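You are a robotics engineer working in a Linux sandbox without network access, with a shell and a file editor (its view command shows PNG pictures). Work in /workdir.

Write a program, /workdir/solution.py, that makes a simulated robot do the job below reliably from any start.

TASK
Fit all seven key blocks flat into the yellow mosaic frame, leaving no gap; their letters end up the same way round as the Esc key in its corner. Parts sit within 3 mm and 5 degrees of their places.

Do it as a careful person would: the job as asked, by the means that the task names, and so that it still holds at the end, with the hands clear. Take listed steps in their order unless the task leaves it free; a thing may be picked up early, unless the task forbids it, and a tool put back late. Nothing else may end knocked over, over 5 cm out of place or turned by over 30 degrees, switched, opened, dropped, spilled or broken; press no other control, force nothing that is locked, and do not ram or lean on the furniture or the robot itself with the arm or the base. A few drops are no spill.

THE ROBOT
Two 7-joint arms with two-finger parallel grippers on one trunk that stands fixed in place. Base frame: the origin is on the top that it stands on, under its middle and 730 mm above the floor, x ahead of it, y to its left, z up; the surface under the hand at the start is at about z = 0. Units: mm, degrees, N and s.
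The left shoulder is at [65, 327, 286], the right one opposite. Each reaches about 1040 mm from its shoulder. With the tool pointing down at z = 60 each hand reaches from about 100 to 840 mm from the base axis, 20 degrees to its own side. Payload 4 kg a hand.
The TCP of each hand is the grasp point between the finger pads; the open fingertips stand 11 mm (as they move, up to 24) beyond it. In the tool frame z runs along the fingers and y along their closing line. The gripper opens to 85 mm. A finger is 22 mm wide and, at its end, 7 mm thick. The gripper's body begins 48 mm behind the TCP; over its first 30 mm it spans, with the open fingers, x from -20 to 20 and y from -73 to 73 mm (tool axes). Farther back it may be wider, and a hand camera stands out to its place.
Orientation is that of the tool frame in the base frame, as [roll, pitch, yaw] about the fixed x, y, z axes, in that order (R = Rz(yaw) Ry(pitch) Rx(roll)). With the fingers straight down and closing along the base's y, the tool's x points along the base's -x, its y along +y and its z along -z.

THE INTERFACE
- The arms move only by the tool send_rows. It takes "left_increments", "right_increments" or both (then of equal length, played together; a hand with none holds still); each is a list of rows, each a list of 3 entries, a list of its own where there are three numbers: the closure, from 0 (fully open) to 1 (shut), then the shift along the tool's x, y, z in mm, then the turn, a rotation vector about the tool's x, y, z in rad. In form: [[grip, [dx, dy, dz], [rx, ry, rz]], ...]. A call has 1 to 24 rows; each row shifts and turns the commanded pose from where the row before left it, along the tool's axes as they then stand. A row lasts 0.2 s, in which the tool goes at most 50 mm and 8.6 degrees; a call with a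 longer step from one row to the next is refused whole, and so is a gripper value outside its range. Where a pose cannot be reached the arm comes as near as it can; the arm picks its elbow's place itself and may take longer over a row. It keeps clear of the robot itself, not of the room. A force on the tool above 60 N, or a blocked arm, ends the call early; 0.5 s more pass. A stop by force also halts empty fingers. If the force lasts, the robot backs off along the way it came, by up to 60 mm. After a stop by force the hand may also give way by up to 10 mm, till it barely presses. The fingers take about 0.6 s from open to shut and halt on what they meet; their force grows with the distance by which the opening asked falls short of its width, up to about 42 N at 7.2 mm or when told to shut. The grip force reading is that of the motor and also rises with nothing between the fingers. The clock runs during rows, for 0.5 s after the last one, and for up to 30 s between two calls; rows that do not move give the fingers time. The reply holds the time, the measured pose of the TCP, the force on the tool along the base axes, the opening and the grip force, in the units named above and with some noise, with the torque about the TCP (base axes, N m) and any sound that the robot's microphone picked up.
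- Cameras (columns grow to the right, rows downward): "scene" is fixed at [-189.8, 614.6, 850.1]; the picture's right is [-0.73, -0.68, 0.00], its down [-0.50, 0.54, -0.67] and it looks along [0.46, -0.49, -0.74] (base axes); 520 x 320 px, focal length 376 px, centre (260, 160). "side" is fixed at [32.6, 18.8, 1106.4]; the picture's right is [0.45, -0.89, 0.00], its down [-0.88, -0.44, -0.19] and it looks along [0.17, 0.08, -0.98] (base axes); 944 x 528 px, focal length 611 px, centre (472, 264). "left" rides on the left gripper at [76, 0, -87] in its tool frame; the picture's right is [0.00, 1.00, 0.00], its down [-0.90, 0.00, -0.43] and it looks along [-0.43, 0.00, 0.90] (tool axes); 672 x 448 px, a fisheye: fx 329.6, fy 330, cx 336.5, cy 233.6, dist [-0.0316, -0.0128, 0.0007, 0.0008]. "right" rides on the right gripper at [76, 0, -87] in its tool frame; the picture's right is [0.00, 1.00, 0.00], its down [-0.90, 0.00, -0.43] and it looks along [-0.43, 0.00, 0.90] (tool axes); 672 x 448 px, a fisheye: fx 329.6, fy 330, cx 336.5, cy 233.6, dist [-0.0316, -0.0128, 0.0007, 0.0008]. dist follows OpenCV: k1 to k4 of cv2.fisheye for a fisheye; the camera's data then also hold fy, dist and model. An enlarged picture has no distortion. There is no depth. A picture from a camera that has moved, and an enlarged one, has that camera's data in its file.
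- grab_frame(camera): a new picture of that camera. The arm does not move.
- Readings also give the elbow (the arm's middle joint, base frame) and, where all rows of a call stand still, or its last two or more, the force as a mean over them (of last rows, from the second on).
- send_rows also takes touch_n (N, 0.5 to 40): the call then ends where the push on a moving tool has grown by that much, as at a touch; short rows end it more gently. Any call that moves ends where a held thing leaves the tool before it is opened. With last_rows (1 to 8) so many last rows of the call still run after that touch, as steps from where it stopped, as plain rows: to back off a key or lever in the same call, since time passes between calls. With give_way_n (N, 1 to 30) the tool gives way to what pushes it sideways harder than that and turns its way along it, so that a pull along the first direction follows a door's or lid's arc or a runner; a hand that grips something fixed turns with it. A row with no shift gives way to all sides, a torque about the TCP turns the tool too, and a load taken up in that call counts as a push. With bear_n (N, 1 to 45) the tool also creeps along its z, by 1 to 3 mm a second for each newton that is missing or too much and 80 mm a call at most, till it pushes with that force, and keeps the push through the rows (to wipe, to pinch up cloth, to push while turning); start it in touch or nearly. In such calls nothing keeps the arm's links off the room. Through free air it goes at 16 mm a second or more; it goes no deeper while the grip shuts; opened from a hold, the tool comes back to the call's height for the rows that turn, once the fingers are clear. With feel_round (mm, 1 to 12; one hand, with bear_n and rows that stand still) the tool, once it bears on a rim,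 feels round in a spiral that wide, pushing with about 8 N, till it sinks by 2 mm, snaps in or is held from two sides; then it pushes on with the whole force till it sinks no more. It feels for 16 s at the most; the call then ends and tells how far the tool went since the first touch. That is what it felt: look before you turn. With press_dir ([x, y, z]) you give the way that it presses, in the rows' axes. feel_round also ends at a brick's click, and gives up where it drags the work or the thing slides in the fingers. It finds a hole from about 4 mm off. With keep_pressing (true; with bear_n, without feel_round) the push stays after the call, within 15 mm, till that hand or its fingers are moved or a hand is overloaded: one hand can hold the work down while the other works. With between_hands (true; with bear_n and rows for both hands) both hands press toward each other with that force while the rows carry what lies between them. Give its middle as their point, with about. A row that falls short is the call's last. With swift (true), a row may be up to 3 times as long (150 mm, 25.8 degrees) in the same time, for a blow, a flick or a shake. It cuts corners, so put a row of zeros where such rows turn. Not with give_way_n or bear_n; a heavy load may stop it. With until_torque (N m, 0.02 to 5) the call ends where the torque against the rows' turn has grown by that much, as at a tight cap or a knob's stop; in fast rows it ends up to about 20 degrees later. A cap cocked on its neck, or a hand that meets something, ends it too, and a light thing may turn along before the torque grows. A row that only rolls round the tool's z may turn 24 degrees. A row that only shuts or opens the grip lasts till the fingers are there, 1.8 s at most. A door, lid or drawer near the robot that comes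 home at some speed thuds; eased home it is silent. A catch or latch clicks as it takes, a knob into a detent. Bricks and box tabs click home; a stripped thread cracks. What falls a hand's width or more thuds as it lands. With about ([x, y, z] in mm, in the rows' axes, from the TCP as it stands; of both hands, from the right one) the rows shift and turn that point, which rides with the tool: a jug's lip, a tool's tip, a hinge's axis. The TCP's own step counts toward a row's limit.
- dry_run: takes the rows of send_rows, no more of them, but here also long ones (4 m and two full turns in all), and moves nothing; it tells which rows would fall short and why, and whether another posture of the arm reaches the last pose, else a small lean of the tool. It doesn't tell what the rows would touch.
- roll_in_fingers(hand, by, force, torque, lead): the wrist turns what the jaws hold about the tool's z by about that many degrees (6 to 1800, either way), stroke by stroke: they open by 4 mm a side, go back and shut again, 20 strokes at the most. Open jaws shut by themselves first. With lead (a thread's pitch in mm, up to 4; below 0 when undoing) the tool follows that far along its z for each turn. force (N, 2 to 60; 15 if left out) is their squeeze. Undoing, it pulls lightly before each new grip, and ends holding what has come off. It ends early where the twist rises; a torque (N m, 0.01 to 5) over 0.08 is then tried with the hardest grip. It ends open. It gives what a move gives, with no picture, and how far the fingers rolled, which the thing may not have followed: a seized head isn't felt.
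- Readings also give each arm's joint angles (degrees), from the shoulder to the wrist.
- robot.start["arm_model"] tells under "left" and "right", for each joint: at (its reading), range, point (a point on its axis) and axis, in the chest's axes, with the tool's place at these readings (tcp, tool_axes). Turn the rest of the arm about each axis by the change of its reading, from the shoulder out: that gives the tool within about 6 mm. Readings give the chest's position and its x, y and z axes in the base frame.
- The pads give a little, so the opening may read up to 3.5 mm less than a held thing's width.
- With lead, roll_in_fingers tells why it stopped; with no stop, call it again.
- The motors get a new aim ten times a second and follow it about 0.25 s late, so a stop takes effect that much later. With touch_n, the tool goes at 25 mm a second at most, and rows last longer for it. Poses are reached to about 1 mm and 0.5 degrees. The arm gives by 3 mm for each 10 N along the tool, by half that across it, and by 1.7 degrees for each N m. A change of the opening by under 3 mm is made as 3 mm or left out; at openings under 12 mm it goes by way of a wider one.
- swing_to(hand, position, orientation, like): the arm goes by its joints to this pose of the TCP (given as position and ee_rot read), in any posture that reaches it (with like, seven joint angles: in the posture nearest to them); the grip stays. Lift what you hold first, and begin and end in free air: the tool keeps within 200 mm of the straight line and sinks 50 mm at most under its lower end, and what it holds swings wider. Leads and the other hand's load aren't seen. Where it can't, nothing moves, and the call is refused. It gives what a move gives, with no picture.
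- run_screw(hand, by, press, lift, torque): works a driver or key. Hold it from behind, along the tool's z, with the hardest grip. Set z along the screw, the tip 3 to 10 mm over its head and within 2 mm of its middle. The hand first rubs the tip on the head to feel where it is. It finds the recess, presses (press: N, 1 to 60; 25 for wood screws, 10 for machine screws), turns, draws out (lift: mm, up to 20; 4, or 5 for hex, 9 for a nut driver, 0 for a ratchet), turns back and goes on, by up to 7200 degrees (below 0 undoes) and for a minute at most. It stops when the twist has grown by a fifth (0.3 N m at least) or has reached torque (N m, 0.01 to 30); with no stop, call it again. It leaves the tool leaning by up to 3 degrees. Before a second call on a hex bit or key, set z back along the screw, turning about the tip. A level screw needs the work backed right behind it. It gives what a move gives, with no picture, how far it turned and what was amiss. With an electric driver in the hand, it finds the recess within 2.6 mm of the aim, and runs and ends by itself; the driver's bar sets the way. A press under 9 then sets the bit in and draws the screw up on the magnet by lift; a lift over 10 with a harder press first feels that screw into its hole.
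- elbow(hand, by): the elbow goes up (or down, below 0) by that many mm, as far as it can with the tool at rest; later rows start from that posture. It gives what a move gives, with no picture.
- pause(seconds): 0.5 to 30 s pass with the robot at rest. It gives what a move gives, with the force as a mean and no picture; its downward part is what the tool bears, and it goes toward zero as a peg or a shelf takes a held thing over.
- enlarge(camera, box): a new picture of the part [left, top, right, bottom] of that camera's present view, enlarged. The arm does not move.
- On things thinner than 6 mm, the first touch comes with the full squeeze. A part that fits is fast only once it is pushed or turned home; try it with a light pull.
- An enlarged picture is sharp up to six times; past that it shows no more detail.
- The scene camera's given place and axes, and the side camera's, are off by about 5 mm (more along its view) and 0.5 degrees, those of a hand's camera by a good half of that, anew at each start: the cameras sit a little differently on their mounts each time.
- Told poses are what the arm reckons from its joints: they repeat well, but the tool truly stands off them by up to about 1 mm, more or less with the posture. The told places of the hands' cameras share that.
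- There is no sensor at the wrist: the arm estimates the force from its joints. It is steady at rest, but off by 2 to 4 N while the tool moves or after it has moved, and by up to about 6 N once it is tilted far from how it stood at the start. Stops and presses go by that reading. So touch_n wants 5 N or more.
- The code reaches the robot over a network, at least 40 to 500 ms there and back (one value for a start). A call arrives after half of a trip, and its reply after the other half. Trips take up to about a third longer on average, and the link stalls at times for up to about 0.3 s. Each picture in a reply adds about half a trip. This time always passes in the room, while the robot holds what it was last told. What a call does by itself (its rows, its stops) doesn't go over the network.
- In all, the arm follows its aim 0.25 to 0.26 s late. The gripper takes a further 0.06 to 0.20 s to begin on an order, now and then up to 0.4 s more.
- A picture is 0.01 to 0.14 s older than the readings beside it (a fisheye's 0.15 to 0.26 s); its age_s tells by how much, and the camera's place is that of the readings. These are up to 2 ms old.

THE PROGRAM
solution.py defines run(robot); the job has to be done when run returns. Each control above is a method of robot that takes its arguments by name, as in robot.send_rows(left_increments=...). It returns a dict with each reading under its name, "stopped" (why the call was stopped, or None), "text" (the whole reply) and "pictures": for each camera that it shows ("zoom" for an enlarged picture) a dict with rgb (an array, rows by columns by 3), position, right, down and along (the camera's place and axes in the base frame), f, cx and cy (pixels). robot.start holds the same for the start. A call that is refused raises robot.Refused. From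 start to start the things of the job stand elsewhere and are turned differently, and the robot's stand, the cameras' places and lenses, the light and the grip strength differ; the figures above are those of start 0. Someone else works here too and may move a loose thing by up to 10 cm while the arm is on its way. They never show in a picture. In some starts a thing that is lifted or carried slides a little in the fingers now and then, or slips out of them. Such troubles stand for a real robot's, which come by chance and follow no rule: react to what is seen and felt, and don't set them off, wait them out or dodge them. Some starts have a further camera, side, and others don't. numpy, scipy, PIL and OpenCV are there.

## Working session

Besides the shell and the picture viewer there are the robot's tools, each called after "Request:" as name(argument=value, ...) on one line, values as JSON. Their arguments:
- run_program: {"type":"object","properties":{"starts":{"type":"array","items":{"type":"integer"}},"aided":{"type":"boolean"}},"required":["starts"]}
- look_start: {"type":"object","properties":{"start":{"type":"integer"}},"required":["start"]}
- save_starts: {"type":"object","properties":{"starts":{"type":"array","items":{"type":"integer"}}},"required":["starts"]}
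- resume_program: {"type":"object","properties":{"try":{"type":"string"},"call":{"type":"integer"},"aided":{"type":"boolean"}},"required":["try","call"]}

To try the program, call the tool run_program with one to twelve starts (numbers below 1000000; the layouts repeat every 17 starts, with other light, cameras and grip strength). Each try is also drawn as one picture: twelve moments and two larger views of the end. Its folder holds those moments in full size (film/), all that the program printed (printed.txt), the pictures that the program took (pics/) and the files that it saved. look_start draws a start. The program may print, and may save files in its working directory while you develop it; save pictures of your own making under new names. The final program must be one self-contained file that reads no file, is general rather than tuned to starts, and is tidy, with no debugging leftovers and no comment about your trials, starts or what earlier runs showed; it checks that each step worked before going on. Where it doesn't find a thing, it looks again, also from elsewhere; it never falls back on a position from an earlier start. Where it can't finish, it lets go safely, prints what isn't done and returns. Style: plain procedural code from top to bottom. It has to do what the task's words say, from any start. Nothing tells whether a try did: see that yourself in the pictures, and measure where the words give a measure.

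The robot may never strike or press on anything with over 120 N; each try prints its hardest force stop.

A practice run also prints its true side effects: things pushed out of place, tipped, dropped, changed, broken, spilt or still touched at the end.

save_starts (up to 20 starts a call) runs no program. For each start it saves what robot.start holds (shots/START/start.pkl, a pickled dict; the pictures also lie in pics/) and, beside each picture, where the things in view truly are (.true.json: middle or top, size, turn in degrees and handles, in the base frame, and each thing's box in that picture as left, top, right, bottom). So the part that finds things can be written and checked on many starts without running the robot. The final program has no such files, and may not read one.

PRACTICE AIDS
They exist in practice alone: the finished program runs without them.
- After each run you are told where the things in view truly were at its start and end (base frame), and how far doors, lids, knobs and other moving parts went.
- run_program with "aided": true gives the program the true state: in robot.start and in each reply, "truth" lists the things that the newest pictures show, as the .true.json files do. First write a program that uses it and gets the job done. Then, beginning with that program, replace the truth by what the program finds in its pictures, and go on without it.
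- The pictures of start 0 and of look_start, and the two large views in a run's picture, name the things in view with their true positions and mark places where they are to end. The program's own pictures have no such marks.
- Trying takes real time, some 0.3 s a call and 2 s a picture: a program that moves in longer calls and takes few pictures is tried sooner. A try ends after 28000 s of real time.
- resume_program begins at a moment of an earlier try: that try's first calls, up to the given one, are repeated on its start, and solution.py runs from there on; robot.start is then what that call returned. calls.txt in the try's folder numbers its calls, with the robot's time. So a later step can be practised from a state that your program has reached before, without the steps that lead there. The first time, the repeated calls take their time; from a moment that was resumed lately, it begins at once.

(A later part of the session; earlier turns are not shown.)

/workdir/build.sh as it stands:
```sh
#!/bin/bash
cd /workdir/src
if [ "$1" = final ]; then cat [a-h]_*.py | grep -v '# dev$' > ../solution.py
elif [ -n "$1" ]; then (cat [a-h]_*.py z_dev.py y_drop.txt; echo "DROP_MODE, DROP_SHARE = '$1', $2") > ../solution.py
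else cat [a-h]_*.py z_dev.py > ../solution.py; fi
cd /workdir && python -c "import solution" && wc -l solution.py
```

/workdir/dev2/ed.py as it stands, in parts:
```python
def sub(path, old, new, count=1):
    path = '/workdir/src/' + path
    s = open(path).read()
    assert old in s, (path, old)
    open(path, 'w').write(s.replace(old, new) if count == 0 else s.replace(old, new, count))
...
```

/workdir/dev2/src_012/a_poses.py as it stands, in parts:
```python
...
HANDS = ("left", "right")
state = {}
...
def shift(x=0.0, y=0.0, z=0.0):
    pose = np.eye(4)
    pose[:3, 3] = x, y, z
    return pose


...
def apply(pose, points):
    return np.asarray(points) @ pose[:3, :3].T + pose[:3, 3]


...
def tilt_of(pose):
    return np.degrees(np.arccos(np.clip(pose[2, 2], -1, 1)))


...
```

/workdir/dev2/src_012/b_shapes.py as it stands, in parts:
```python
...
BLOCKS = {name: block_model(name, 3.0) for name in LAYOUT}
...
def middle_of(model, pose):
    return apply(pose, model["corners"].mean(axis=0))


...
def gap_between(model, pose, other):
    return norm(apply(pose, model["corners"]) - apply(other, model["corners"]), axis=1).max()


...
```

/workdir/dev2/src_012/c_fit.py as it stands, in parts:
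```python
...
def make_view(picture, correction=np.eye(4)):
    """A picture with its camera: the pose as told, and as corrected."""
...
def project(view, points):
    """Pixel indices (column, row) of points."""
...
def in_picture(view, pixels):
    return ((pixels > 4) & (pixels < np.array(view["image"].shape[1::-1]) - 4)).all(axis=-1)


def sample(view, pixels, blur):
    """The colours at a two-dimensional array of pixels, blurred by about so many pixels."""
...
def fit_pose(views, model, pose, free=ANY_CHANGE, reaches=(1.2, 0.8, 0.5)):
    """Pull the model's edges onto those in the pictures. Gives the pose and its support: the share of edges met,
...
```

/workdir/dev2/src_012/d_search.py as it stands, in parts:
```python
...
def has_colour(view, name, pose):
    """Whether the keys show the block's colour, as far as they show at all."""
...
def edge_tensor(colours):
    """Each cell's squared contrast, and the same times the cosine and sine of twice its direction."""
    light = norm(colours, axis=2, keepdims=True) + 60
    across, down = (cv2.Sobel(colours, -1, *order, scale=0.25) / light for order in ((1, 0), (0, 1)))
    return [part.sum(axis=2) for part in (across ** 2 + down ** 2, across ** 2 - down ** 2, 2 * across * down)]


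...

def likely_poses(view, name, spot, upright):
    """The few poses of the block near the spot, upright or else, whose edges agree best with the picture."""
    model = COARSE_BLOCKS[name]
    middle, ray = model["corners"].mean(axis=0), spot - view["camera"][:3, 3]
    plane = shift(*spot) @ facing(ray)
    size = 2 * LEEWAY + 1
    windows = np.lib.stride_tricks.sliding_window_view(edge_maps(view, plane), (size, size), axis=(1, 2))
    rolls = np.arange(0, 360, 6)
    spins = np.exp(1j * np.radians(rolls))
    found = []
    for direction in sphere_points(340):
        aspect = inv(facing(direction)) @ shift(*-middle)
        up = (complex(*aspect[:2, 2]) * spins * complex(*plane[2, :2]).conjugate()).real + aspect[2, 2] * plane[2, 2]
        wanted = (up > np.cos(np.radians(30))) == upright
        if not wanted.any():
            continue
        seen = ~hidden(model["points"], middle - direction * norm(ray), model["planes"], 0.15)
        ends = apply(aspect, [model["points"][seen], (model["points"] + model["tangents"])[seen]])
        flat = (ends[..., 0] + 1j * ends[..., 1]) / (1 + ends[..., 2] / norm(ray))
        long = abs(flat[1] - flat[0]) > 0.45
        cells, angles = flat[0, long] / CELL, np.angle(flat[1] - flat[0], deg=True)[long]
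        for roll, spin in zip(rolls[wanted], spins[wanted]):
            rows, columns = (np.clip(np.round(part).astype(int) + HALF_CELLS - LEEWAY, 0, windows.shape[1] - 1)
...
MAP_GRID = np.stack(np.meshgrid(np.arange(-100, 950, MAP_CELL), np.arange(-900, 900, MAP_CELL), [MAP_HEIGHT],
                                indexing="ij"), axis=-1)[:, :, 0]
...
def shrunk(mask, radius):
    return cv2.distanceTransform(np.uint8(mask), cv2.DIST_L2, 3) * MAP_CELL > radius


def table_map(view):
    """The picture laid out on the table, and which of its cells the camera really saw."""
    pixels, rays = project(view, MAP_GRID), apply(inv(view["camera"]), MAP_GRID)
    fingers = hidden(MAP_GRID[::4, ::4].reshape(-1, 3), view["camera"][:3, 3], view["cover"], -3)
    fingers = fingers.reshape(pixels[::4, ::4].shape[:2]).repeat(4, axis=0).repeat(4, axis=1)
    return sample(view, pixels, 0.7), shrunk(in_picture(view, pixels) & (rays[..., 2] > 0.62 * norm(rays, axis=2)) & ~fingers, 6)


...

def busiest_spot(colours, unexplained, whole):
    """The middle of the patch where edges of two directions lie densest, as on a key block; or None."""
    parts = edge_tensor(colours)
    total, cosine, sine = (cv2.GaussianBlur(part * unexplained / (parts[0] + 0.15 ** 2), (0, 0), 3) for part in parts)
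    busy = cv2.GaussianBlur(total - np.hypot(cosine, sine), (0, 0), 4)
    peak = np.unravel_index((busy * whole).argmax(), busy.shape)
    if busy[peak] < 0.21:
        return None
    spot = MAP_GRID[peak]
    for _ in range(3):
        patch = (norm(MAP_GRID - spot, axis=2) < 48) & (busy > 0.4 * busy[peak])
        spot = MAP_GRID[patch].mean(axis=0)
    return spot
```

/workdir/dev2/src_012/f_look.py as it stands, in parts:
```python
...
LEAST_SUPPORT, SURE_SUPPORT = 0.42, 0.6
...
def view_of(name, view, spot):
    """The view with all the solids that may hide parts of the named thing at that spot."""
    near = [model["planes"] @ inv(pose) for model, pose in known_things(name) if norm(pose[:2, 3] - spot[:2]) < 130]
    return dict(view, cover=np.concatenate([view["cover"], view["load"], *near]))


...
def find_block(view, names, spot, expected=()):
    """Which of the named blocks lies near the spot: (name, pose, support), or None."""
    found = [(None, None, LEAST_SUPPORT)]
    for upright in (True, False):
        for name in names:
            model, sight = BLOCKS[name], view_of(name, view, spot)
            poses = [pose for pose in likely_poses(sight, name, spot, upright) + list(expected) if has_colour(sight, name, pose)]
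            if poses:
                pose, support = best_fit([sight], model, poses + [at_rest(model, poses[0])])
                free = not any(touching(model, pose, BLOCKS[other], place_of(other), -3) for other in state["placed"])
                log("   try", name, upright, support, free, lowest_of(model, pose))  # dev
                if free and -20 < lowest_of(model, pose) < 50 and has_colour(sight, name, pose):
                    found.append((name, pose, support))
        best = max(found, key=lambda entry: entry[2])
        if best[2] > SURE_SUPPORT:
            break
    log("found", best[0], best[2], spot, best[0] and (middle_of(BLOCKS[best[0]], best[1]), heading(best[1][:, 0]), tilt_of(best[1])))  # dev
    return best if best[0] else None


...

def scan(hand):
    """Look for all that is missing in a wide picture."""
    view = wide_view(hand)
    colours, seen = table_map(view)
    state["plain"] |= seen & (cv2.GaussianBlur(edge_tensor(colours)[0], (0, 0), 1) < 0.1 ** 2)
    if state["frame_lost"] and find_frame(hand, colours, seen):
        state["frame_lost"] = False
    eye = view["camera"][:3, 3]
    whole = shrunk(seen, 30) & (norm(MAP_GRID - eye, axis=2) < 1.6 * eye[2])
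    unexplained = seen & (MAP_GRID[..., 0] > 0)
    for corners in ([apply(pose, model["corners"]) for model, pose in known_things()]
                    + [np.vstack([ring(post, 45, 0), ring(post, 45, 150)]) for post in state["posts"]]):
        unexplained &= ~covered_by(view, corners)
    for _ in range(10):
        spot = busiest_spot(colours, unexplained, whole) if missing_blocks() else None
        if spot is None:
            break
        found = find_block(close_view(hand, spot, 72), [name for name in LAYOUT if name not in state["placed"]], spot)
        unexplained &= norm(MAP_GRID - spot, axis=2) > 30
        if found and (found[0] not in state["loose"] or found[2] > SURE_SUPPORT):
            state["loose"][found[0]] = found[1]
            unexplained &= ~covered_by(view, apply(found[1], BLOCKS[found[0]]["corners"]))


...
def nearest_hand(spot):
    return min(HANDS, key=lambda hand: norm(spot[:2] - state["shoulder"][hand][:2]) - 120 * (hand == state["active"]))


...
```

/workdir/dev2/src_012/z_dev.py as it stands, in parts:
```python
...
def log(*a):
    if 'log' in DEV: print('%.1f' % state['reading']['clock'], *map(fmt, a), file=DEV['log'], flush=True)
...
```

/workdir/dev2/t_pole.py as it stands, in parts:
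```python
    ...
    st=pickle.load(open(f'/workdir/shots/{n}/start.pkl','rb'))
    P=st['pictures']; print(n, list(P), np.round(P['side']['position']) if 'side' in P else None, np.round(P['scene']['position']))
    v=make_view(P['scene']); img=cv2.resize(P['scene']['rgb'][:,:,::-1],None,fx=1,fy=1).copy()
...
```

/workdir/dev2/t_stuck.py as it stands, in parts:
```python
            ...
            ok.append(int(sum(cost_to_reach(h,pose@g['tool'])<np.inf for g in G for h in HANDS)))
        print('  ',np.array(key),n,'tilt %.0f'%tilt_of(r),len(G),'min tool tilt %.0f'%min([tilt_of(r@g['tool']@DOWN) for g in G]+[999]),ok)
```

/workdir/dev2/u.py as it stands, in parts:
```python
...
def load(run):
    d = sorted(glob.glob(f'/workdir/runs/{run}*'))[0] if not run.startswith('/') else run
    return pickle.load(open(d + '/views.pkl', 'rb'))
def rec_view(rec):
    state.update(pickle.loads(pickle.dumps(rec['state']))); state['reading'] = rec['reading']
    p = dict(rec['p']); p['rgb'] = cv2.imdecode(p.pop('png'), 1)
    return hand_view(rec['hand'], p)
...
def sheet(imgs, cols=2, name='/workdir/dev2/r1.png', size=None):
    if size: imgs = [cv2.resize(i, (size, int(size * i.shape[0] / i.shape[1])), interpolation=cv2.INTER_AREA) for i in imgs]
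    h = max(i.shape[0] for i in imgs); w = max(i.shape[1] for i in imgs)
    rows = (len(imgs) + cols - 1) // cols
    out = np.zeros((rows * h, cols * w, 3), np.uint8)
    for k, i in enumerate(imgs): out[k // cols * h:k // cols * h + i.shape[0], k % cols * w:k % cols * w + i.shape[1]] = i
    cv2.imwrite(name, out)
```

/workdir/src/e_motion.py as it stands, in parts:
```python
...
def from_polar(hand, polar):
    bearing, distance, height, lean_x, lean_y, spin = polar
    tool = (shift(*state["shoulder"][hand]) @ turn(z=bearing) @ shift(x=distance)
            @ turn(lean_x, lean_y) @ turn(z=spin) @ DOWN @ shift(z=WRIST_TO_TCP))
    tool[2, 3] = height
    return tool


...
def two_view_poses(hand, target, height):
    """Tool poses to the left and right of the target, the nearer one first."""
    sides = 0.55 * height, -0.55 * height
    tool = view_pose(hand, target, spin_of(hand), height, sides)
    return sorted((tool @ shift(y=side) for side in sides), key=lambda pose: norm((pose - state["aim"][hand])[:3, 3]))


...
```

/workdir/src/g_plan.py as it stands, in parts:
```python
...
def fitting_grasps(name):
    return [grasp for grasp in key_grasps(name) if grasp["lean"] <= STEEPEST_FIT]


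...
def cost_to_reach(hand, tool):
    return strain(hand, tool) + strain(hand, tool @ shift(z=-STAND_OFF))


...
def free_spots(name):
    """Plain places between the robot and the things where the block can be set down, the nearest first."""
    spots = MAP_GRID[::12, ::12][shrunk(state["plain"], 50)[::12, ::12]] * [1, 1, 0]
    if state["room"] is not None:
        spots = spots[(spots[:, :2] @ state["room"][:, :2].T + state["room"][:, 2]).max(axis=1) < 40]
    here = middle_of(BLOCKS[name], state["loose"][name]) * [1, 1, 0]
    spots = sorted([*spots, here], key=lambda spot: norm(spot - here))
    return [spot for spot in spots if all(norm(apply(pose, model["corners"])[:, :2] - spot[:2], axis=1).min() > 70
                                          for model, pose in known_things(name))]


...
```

Request:
run_program(starts=[27,28])

```text
start 27: the program ran to its end; ended at 511 s after 262 calls; force stops 0; side effects: none; picture: runs/014_start27/film.png
truly, at the start (base frame, mm): mosaic frame middle [482.0, -52.0, 14.0], turned 88.0 degrees; blue key block middle [455.0, -240.0, 22.0], turned -104.0 degrees; red key block middle [354.0, -211.0, 26.0], turned 73.0 degrees; cream key block middle [360.0, 175.0, 26.0], turned 55.0 degrees; green key block middle [367.0, -368.0, 26.0], turned -37.0 degrees; black key block middle [400.0, 366.0, 22.0], turned 83.0 degrees; orange key block middle [293.0, 285.0, 26.0], turned 6.0 degrees; grey key block middle [298.0, 379.0, 22.0], turned 104.0 degrees; left block board middle [348.0, 230.0, 5.0], turned -90.0 degrees; right block board middle [286.0, -320.0, 5.0], turned -111.0 degrees
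truly, at the end (base frame, mm): mosaic frame middle [483.0, -52.0, 14.0], turned 88.0 degrees; blue key block middle [444.0, -31.0, 28.0], turned 88.0 degrees; red key block middle [453.0, -61.0, 28.0], turned 88.0 degrees; cream key block middle [473.0, -43.0, 28.0], turned 88.0 degrees; green key block middle [481.0, -91.0, 28.0], turned 87.0 degrees; black key block middle [503.0, -14.0, 28.0], turned 88.0 degrees; orange key block middle [522.0, -45.0, 28.0], turned 88.0 degrees; grey key block middle [511.0, -82.0, 28.0], turned 88.0 degrees
move_block blue: the fingers did not close on it
move_block blue: it is not where it was
move_block blue: stopped in row 11 (right hand): the held thing left the tool; the commanded pose is now the measured one
Done: all seven blocks lie flat in the frame.

start 28: the program ran to its end; ended at 389 s after 231 calls; force stops 0; side effects: none; picture: runs/014_start28/film.png
truly, at the start (base frame, mm): mosaic frame middle [483.0, 33.0, 14.0], turned -24.0 degrees; blue key block middle [454.0, -279.0, 26.0], turned -128.0 degrees; red key block middle [297.0, -339.0, 26.0], turned -169.0 degrees; cream key block middle [359.0, 280.0, 26.0], turned 39.0 degrees; green key block middle [471.0, -159.0, 24.0], turned -168.0 degrees; black key block middle [390.0, 419.0, 26.0], turned -128.0 degrees; orange key block middle [281.0, 385.0, 26.0], turned -17.0 degrees; grey key block middle [467.0, 328.0, 25.0], turned 109.0 degrees; right block board middle [345.0, -256.0, 5.0], turned -110.0 degrees; left block board middle [342.0, 304.0, 5.0], turned -95.0 degrees
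truly, at the end (base frame, mm): mosaic frame middle [483.0, 33.0, 14.0], turned -24.0 degrees; blue key block middle [517.0, 60.0, 28.0], turned -24.0 degrees; red key block middle [486.0, 63.0, 28.0], turned -24.0 degrees; cream key block middle [497.0, 37.0, 28.0], turned -24.0 degrees; green key block middle [448.0, 49.0, 28.0], turned -25.0 degrees; black key block middle [511.0, 0.0, 28.0], turned -24.0 degrees; orange key block middle [476.0, -6.0, 28.0], turned -23.0 degrees; grey key block middle [445.0, 18.0, 28.0], turned -24.0 degrees
Done: all seven blocks lie flat in the frame.
```

```bash
cd /workdir/runs; for d in 014*; do grep " elbow [-0-9]" $d/log.txt | grep -v ">" | awk '{printf "%d ", $3}'; echo; grep -c raised $d/log.txt; done; grep -B3 "raised" 014_start28/log.txt | cut -c1-220 | head -16; ../dev2/sum.sh 014 | cut -c1-220
```

```text
8 -5 14 -62 -78 -101 -98 -87 -56 -44 -76 -32 -39 -1 25 6 -37 -23 9 4 -3 41 99 44 49 47 22 40 49 43 50 38 73 -3 -49 -104 -96 -34 -33 -15 -9 0 12 -25 -66 -75 -94 -8 -73 -24 -39 -39 -41 -44 -60 -83 -6 44 111 27 5 7 -2 -4 -31 -89 -42 -44 -37 -60 4 -22 -24 -24 -31 23 
19
7 -6 18 -9 31 70 92 85 46 60 31 -37 -29 -38 -20 -10 -18 -93 -120 -14 -17 -9 -9 44 107 120 -10 -69 -26 -26 -6 -9 -6 6 -33 -76 -97 -85 -21 -29 30 100 119 -40 -89 -61 -40 -39 -72 -29 -65 34 101 105 60 32 4 2 -6 -30 -24 -30 -32 -23 -27 -52 -27 -22 -18 -23 23 
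21
39.3   > r 9  [474.  22. 150.] err [-0.37 -0.31 -0.1 ] q [ 56  41  28  80 -20  64  16] F [1.0, -0.9, -2.0] w 85.00 
39.3 elbow 70.94
40.4   > r elbow  [474.  22. 150.] err [ 0.13 -0.31  0.  ] q [ 53  40  23  79 -17  63  13] F [0.0, -1.3, 0.1] w 85.00 
40.4   raised 55.76 clock: 40.4 left_position: [301.9, 469.9, 470.1] left_ee_rot: [179.9, 0.1, -105.0] left_wrist_force: [-1.2, -0.6, 0.1] left_wrist_torque: [0.32, -0.16
--
43.9   > r 10  [478.  34. 150.] err [ 0.4   0.11 -0.1 ] q [ 60  44  36  77 -27  66 -40] F [0.3, -1.1, -0.7] w 85.00 
43.9 elbow 92.51
45.4   > r elbow  [477.  33. 150.] err [ 0.   -0.29 -0.1 ] q [ 52  41  20  77 -14  63 -49] F [0.9, -1.8, 0.1] w 85.00 
45.4   raised 47.51 clock: 45.4 left_position: [301.9, 469.8, 470.1] left_ee_rot: [179.9, 0.1, -105.0] left_wrist_force: [-1.0, -0.5, 0.2] left_wrist_torque: [0.31, -0.13
47.8   > r 9  [480.  46. 150.] err [-0.01  0.2  -0.2 ] q [  59   44   34   75  -25   67 -103] F [1.8, -2.3, 1.2] w 85.00 
47.8 elbow 85.06
49.3   > r elbow  [480.  45. 150.] err [ 0.29 -0.1   0.1 ] q [  49   42   13   74  -10   64 -113] F [-0.7, -1.5, 0.2] w 85.00 
49.3   raised 29.68 clock: 49.3 left_position: [301.9, 469.8, 470.1] left_ee_rot: [179.9, 0.1, -105.0] left_wrist_force: [-1.1, -0.5, 0.2] left_wrist_torque: [0.31, -0.15
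--
55.2   > r 6  [ 524. -306.  139.] err [ 0.78 -0.36 -0.62] q [  19   32   25   98  -16   53 -103] F [1.0, -0.8, -0.5] w 85.00 
55.2 elbow 60.14
== /workdir/runs/014_start27
 found cre:0.55 ora:0.64 red:0.74 bla:0.65 blu:0.77 gre:0.68 gre:0.71 blu:0.80 Non:0.42 blu:0.82 blu:0.77 blu:0.76 blu:0.74 red:0.71 gre:0.73 gre:0.75 bla:0.77 ora:0.76 cre:0.64
 stereo 0.72 0.67 0.60 0.73 0.66 0.61 0.59 0.70 0.52 | last 0.64 0.72 0.77 0.76 0.75 0.75 0.66 0.74 0.67 | held 0.71 0.69 0.75 0.64 0.71 0.71 0.67
 lowest -0.53 0.13 0.06 8.96 8.85 0.81 -1.64 9.54 9.89
 frame min 0.46  check min 0.60 gap max 2.19
 touch 0.2 0.9 -0.2 1.2 0.9 0.1 0.2
   94.4 SETBACK move_block (blue) the fingers did not close on it
   102.7 SETBACK move_block (blue) it is not where it was
   136.7   > r 14  [ 506. -189.  101.] err [  7.91 -30.9   -1.09] q [22 35  7 99 -5 46 10] F [1.3, 0.0, 0.4] w 0.00 stopped in row 11 (right hand): the held thing left the tool; the commanded pose is now the measured one
   136.7 SETBACK move_block (blue) stopped in row 11 (right hand): the held thing left the tool; the commanded pose is now the measured one
   264.6 held green 0.75 [ 0.81  0.72  0.82 -0.01 -3.69 -0.  ] -0.81
   398.0 held black 0.71 [ 0.18 -0.06  2.57 -0.   -3.22  0.24] -2.38
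   485.1 held cream 0.67 [ 0.35 -0.21  4.9  -0.   -2.15  0.37] -4.67
   511.2 real 407.43 cpu 86.09
== /workdir/runs/014_start28
 found bla:0.63 gre:0.77 ora:0.72 cre:0.61 blu:0.67 gre:0.66 red:0.62 blu:0.74 red:0.68 gre:0.75 gre:0.69 bla:0.74 ora:0.79 cre:0.64
 stereo 0.73 0.68 0.59 0.70 0.74 0.58 0.61 | last 0.77 0.73 0.67 0.71 0.68 0.58 0.62 | held 0.65 0.69 0.69 0.73 0.72 0.68 0.59
 lowest 9.47 10.46 0.39 -0.47 8.94 7.85 9.07
 frame min 0.46  check min 0.60 gap max 1.88
 touch 0.4 -0.5 -0.3 0.3 -0.1 -0.5 0.7
   109.8 held red 0.69 [-2.94  0.94  0.75  0.02  0.71 -0.46] -0.75
   389.0 real 323.02 cpu 62.29
```

```bash
cd /workdir/runs; for d in 012* 013* 014*; do awk -v d=$d '/PIC/{p=$0} $2=="frame" && $3<0.56 {print d, p, "|", $0}' $d/log.txt; done | cut -c1-200; grep "found\|DROP\|SETBACK\|scan/wide\|comb/close" 013_start8/log.txt | awk '$1>300 && $1<520' | cut -c1-170
```

```text
012_start17 52.5 PIC 10 ready/calibrate/close_view | 52.5 frame 0.49 [-3.24 -0.48  0.8   0.12 -0.17  0.16]
012_start2 7.0 PIC 1 scan/find_frame/close_view | 7.0 frame 0.46 [-1.32 -2.36 -3.68 -0.21 -0.03  2.42]
013_start2 7.0 PIC 1 scan/find_frame/close_view | 7.0 frame 0.45 [-1.12 -2.25 -3.55 -0.18 -0.06  2.4 ]
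013_start3 9.4 PIC 1 scan/find_frame/close_view | 9.4 frame 0.44 [ 0.85  0.97  6.96 -0.18  0.07 -1.77]
013_start5 22.7 PIC 1 scan/find_frame/close_view | 22.7 frame 0.47 [-0.56 -1.74  3.21 -0.02 -0.24 -0.82]
014_start27 11.3 PIC 1 scan/find_frame/close_view | 11.3 frame 0.46 [-1.48  1.1   6.53  0.01 -0.39 -2.06]
014_start28 8.8 PIC 1 scan/find_frame/close_view | 8.8 frame 0.46 [-0.11 -6.02 -2.03 -0.04 -0.01  1.03]
336.1 found grey 0.75 [313.06 615.1   20.18] ([316.77 613.57  19.08] 28.45 11.88)
352.7 DROP grey
358.2 SETBACK move_block (grey) test drop
370.3 PIC 46 search/scan/wide_view
372.2 PIC 47 search/comb/close_view
372.2 found None 0.42 [321.43 -93.63  30.  ] None
372.2 found None 0.42 [281.43 -93.63  30.  ] None
372.2 found None 0.42 [321.43 -53.63  30.  ] None
372.2 found None 0.42 [361.43 -93.63  30.  ] None
372.2 found None 0.42 [ 321.43 -133.63   30.  ] None
372.2 found None 0.42 [281.43 -53.63  30.  ] None
372.2 found grey 0.45 [361.43 -53.63  30.  ] ([370.06 -79.72  38.32] 113.17 106.94)
372.2 found None 0.42 [ 281.43 -133.63   30.  ] None
372.2 found grey 0.46 [ 361.43 -133.63   30.  ] ([ 349.19 -108.09   29.21] 10.07 107.59)
372.2 found None 0.42 [241.43 -93.63  30.  ] None
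372.2 found None 0.42 [321.43 -13.63  30.  ] None
372.2 found grey 0.46 [401.43 -93.63  30.  ] ([369.92 -79.62  38.67] 113.25 106.94)
372.2 found None 0.42 [ 321.43 -173.63   30.  ] None
372.2 found None 0.42 [ 241.43 -133.63   30.  ] None
372.2 found None 0.42 [241.43 -53.63  30.  ] None
372.2 found grey 0.43 [281.43 -13.63  30.  ] ([274.16  20.2   25.98] 178.21 103.61)
372.2 found None 0.42 [361.43 -13.63  30.  ] None
372.2 found None 0.42 [ 401.43 -133.63   30.  ] None
372.2 found None 0.42 [401.43 -53.63  30.  ] None
372.2 found grey 0.43 [ 281.43 -173.63   30.  ] ([ 295.84 -211.8    14.76] -10.43 123.15)
372.2 found grey 0.47 [ 361.43 -173.63   30.  ] ([ 358.32 -194.65   42.57] -150.05 56.86)
372.2 found grey 0.42 [ 241.43 -173.63   30.  ] ([ 228.31 -171.46   33.58] 124.87 73.07)
372.2 found grey 0.43 [241.43 -13.63  30.  ] ([210.72 -14.59  36.39] 102.87 73.06)
372.2 found grey 0.53 [ 401.43 -173.63   30.  ] ([ 413.27 -198.74   26.64] -143.61 56.86)
372.2 found None 0.42 [401.43 -13.63  30.  ] None
406.9 found None 0.42 [ 413.27 -198.74   26.64] None
406.9 SETBACK move_block (grey) it is not where it was
414.6 PIC 50 search/scan/wide_view
414.6 found grey 0.82 [366.3  -87.27  20.  ] ([369.36 -90.72  25.92] -164.75 150.66)
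429.0 found grey 0.91 [369.36 -90.72  25.92] ([369.02 -90.42  26.17] -164.62 150.01)
463.4 found None 0.42 [ 320.09 -120.63   25.67] None
463.4 SETBACK move_block (grey) it is not where it was
477.4 found black 0.72 [299.56 453.69  19.13] ([304.42 451.37  21.75] 6.34 0.20)
497.7 DROP black
503.0 SETBACK move_block (black) test drop
516.2 PIC 60 search/scan/wide_view
516.2 found black 0.72 [  30.83 -122.73   20.  ] ([  27.47 -118.28   13.43] 170.53 1.08)
516.2 found black 0.43 [ 329.19 -138.62   20.  ] ([ 314.6  -146.01   44.68] 91.95 122.69)
516.2 SETBACK move_block (black) the place is out of reach
```

```bash
cd /workdir/dev2; grep "PIC\|plan\|  > \|found grey" ../runs/013_start8/log.txt | awk '($1>428 && $1<464)' | sed 's/err \[[^]]*\]//' | cut -c1-200;  grep "found grey" ../runs/013_start8/log.txt | tail -3; python - <<'E'
from u import *
R=load('013_start8')
ims=[np.uint8(rec_view(R[k])['image'])[:,:,::-1] for k in (46,47,52,53,54,55)]
sheet(ims,3,size=480)
E
```

```text
429.0   > r 6  [437. -82. 145.]  q [ 21  30 -16  99  10  51  68] F [1.0, -1.2, 0.9] w 84.80 
429.0 PIC 53 move_block/look_at/close_view
429.0 found grey 0.91 [369.36 -90.72  25.92] ([369.02 -90.42  26.17] -164.62 150.01)
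429.0 plan grey right False 352.17 150 56.50 [ -9.46  19.05 -11.88  -0.    30.    -0.  ] [ 47. 507.  50. -10.  19. 138.] [ 62. 569.  57. -28.  53.  28.]
438.4   > r 14  [382. -43. 119.]  q [ 31  46 -30  84  28  78 115] F [1.4, -0.5, 0.3] w 72.80 
438.4 PIC 54 move_block/take/close_view
440.0   > r 3  [378. -59.  79.]  q [ 30  48 -29  89  30  71 113] F [1.5, -1.3, 0.9] w 72.80 
442.5   > r 9 touch_n [375. -71.  49.]  q [ 30  50 -28  93  32  66 112] F [2.3, 0.0, 1.5] w 72.80 
444.3   > r 2  [375. -71.  50.]  q [ 30  50 -28  92  32  67 112] F [1.8, -0.1, 3.6] w 56.80 
445.6   > r 3  [374. -71.  98.]  q [ 29  45 -30  91  30  72 114] F [0.1, -0.8, 0.3] w 56.80 
449.9   > r 18  [329. -96. 114.]  q [64 58  5 79 22 96 21] F [1.2, 0.4, 2.0] w 56.80 
453.6   > r 17 touch_n [330. -97.  66.]  q [64 63  4 79 21 92 19] F [1.7, -0.2, 2.3] w 57.20 stopped in row 15 (right hand): the force on the tool changed by as much as was asked; the commanded pose n
454.9   > r 2  [330. -97.  66.]  q [64 63  4 79 21 92 19] F [1.8, -0.1, 2.1] w 73.20 
456.6   > r 5  [330. -58.  88.]  q [ 65  64   4  70  21 100  21] F [0.8, 0.5, 0.8] w 73.20 
457.7   > r 2  [329. -58. 105.]  q [ 65  62   4  70  21 101  22] F [1.4, 0.2, 1.6] w 73.20 
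461.1   > r 12  [ 254. -107.  146.]  q [ 48  12  -1 127   1  39  15] F [3.7, -0.3, 0.8] w 85.20 
461.1 PIC 55 move_block/look_at/close_view
463.4   > r 6  [ 374. -162.  146.]  q [ 29  19   1 117  -1  43  38] F [0.3, 0.2, -0.7] w 85.20 
463.4 PIC 56 move_block/look_at/close_view
804.8 found grey 0.93 [ 357.47 -125.87   30.  ] ([ 343.54 -145.92   26.24] 109.05 150.05)
818.1 found grey 0.96 [ 343.54 -145.92   26.24] ([ 343.87 -145.28   26.96] 109.39 148.90)
878.2 found grey 0.74 [ 344.22 -146.26   19.09] ([ 345.81 -145.16   21.52] -84.41 0.38)
```

View /workdir/dev2/r1.png

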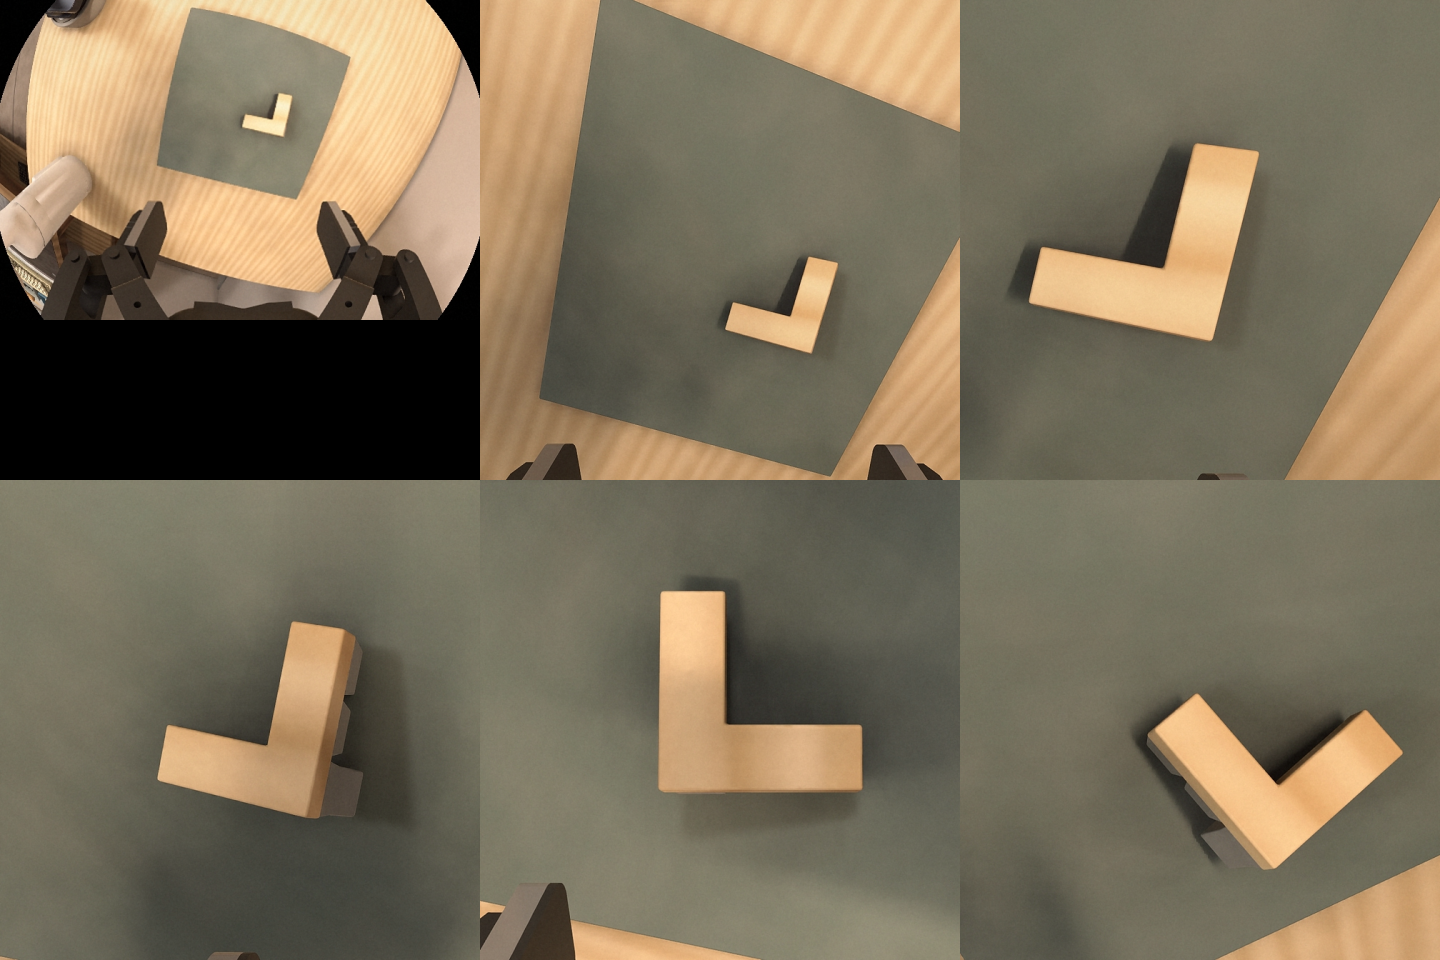

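```bash
cd /workdir/dev2; cat > t_under.py <<'E'
from u import *
R=load('013_start8')
truth=R[54]['state']['loose']['grey']
v=rec_view(R[47]); m=BLOCKS['grey']
spot=np.array([361.43,-93.63,30]); sight=view_of('grey',v,spot)
print('truth fit',fit_pose([sight],m,truth)[1], has_colour(sight,'grey',truth))
for up in (True,False):
    for p in likely_poses(sight,'grey',spot,up): print(up,'gap %.0f'%gap_between(m,p,truth),'tilt %.0f'%tilt_of(p),has_colour(sight,'grey',p),'%.2f'%fit_pose([sight],m,p)[1])
v=rec_view(R[56]); spot=np.array([320.09,-120.63,25.67]); sight=view_of('grey',v,spot)
truth=[r['state']['loose']['grey'] for r in R[57:] if 'grey' in r['state']['loose']][1]
print('truth fit',fit_pose([sight],m,truth)[1], has_colour(sight,'grey',truth), middle_of(m,truth))
for up in (False,):
    for p in likely_poses(sight,'grey',spot,up): print(up,'gap %.0f'%gap_between(m,p,truth),'tilt %.0f'%tilt_of(p),has_colour(sight,'grey',p),'%.2f'%fit_pose([sight],m,p)[1])
for k in (46,50):
    v=rec_view(R[k]); colours,seen=table_map(v)
    parts = edge_tensor(colours)
    total, cosine, sine = (cv2.GaussianBlur(part * seen / (parts[0] + 0.15 ** 2), (0, 0), 3) for part in parts)
    busy = cv2.GaussianBlur(total - np.hypot(cosine, sine), (0, 0), 4)*shrunk(seen,30)
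    for _ in range(5):
        pk=np.unravel_index(busy.argmax(),busy.shape); print(k,MAP_GRID[pk],'%.3f'%busy[pk]); busy[norm(MAP_GRID-MAP_GRID[pk],axis=2)<60]=0
E
python t_under.py
```

```text
truth fit 0.9362384003089168 True
True gap 82 tilt 27 True 0.30
True gap 81 tilt 29 True 0.26
True gap 81 tilt 23 True 0.25
True gap 80 tilt 20 True 0.14
True gap 82 tilt 16 True 0.26
False gap 83 tilt 37 True 0.22
False gap 83 tilt 42 True 0.23
False gap 82 tilt 43 True 0.23
False gap 69 tilt 62 True 0.15
False gap 82 tilt 37 True 0.25
truth fit 0.9745213725679933 True [ 343.54 -145.92   26.24]
False gap 71 tilt 57 True 0.11
False gap 105 tilt 46 True 0.11
False gap 58 tilt 40 True 0.09
False gap 84 tilt 47 True 0.13
False gap 68 tilt 61 True 0.10
46 [362.5 -87.5  20. ] 0.202
46 [  65. -420.   20.] 0.148
46 [ 240. -220.   20.] 0.121
46 [ 455. -195.   20.] 0.108
46 [ 115.  -277.5   20. ] 0.097
50 [382.5 -97.5  20. ] 0.223
50 [ 325. -115.   20.] 0.130
50 [ 467.5 -430.    20. ] 0.117
50 [ 245. -225.   20.] 0.105
50 [ 457.5 -200.    20. ] 0.101
```

```bash
cd /workdir; python - <<'E'
import sys; sys.path.insert(0,'dev2')
from ed import *
sub('d_search.py','''def likely_poses(view, name, spot, upright):
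    """The few poses of the block near the spot, upright or else, whose edges agree best with the picture."""''','''def likely_poses(view, name, spot, tilts):
    """The few poses of the block near the spot, within a range of tilts, whose edges agree best with the picture."""''')
sub('d_search.py','''        wanted = (up > np.cos(np.radians(30))) == upright
''','''        wanted = (up <= np.cos(np.radians(tilts[0]))) & (up >= np.cos(np.radians(tilts[1])))
''')
sub('d_search.py','def busiest_spot(colours, unexplained, whole):','def busiest_spot(colours, unexplained, whole, least):')
sub('d_search.py','if busy[peak] < 0.21:','if busy[peak] < least or not whole[peak]:')
sub('f_look.py','''    for upright in (True, False):
''','''    for tilts, least in (((0, 30), LEAST_SUPPORT), ((30, 120), 0.55), ((120, 180), SURE_SUPPORT)):
''')
sub('f_look.py','likely_poses(sight, name, spot, upright)','likely_poses(sight, name, spot, tilts)')
sub('f_look.py','log("   try", name, upright,','log("   try", name, tilts,')
sub('f_look.py','if free and -20 < lowest_of','if support > least and free and -20 < lowest_of')
sub('f_look.py','''def scan(hand):
    """Look for all that is missing in a wide picture."""''','''def scan(hand, least_busy):
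    """Look for all that is missing in a wide picture."""''')
sub('f_look.py','busiest_spot(colours, unexplained, whole) if','busiest_spot(colours, unexplained, whole, least_busy) if')
sub('f_look.py','''            scan(hand)
            if count''','''            scan(hand, 0.13)
            if count''')
sub('f_look.py','''            scan(hand)
    things''','''            scan(hand, 0.21)
    things''')
sub('g_plan.py','''    here = middle_of''','''    spots = [spot for spot in spots if min(norm(spot[:2] - post) for post in state["posts"]) > 220]
    here = middle_of''')
E
./build.sh; cd dev2; cat > t_moved.py <<'E'
from u import *
import os
runs={}
for d in sorted(glob.glob('/workdir/runs/01[0-2]_*')): runs[int(d.split('start')[1])%17]=d
tot=bad=0
for lay,d in sorted(runs.items()):
    R=load(d); r=[r for r in R if 'look_at' in r['tag']][0]
    state.update(r['state']); state['reading']=r['reading']; state['aim']={h:from_polar(h,[0,400,300,0,0,0]) for h in HANDS}
    out=[]
    for name,pose in list(state['loose'].items()):
        if tilt_of(pose)>40: continue
        for a in range(0,360,45):
            p=shift(100*np.cos(np.radians(a)),100*np.sin(np.radians(a)))@pose; spot=middle_of(BLOCKS[name],p)
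            if norm(spot[:2]-state['frame'][:2,3])<125 or min(norm(spot[:2]-q) for q in state['posts'])<90: continue
            tot+=1
            ok={}
            for h in HANDS:
                try: two_view_poses(h,spot,120); ok[h]=True
                except Setback: ok[h]=False
            state['active']=None; nh=nearest_hand(spot)
            hold=any(cost_to_reach(h,p@g['tool'])<np.inf for h in HANDS for g in fitting_grasps(name))
            if not ok[nh] or not hold: bad+=1; out.append('%s(%d,%d):%s%s'%(name[:3],spot[0],spot[1],'' if ok[nh] else 'v' if any(ok.values()) else 'V','' if hold else 'G'))
    print(lay,' '.join(out),flush=True)
print(bad,tot)
E
timeout 570 python t_moved.py
```

```text
1468 solution.py
0 ora(188,585):V
1 bla(525,393):G
2 ora(351,679):G ora(280,709):V ora(209,679):G
3 gre(-21,-152):V
4 bla(498,453):G bla(469,523):G bla(469,382):G blu(524,-122):G
5 ora(567,102):G
6 red(349,-354):v
7 gre(330,-426):v
8 
9 
10 bla(499,364):G bla(470,434):G bla(399,464):G blu(558,-250):G blu(528,-321):G gre(313,467):v
11 ora(288,488):v gre(580,325):G
12 
13 
14 ora(571,510):G blu(325,-372):v blu(395,-342):G
15 gre(527,463):G red(278,-452):G red(349,-481):G
16 bla(468,449):G gre(467,572):G gre(367,672):G ora(89,554):V
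31 880
```

```bash
cd /workdir/dev2; cat > t_wall.py <<'E'
from u import *
runs={}
for d in sorted(glob.glob('/workdir/runs/01[0-2]_*')): runs[int(d.split('start')[1])%17]=d
ims=[]
for lay,d in sorted(runs.items()):
    R=load(d); r=[r for r in R if 'look_at' in r['tag']][0]; room=r['state']['room']
    st=pickle.load(open(f'/workdir/shots/{lay}/start.pkl','rb'))
    G=np.stack(np.meshgrid(np.arange(-200,1100,4.),np.arange(-1000,1000,4.),[0],indexing='ij'),-1)[:,:,0]
    acc=np.zeros(G.shape); 
    for cam in ('scene','side'):
        if cam not in st['pictures']: continue
        v=make_view(st['pictures'][cam]); px=project(v,G); ok=in_picture(v,px)&(apply(inv(v['camera']),G)[...,2]>10)
        acc[ok]=sample(v,px,0.7)[ok]
    dist=(G[...,:2]@room[:,:2].T+room[:,2]).max(-1)
    acc[abs(dist-150)<3]=(255,0,0); acc[abs(dist-250)<3]=(0,0,255)
    img=np.ascontiguousarray(np.uint8(acc)[::-1,::-1,::-1]); cv2.putText(img,str(lay),(5,30),0,1,(0,255,0),2); ims.append(img)
sheet(ims,4,size=400)
E
python t_wall.py
```

```text
(no output)
```

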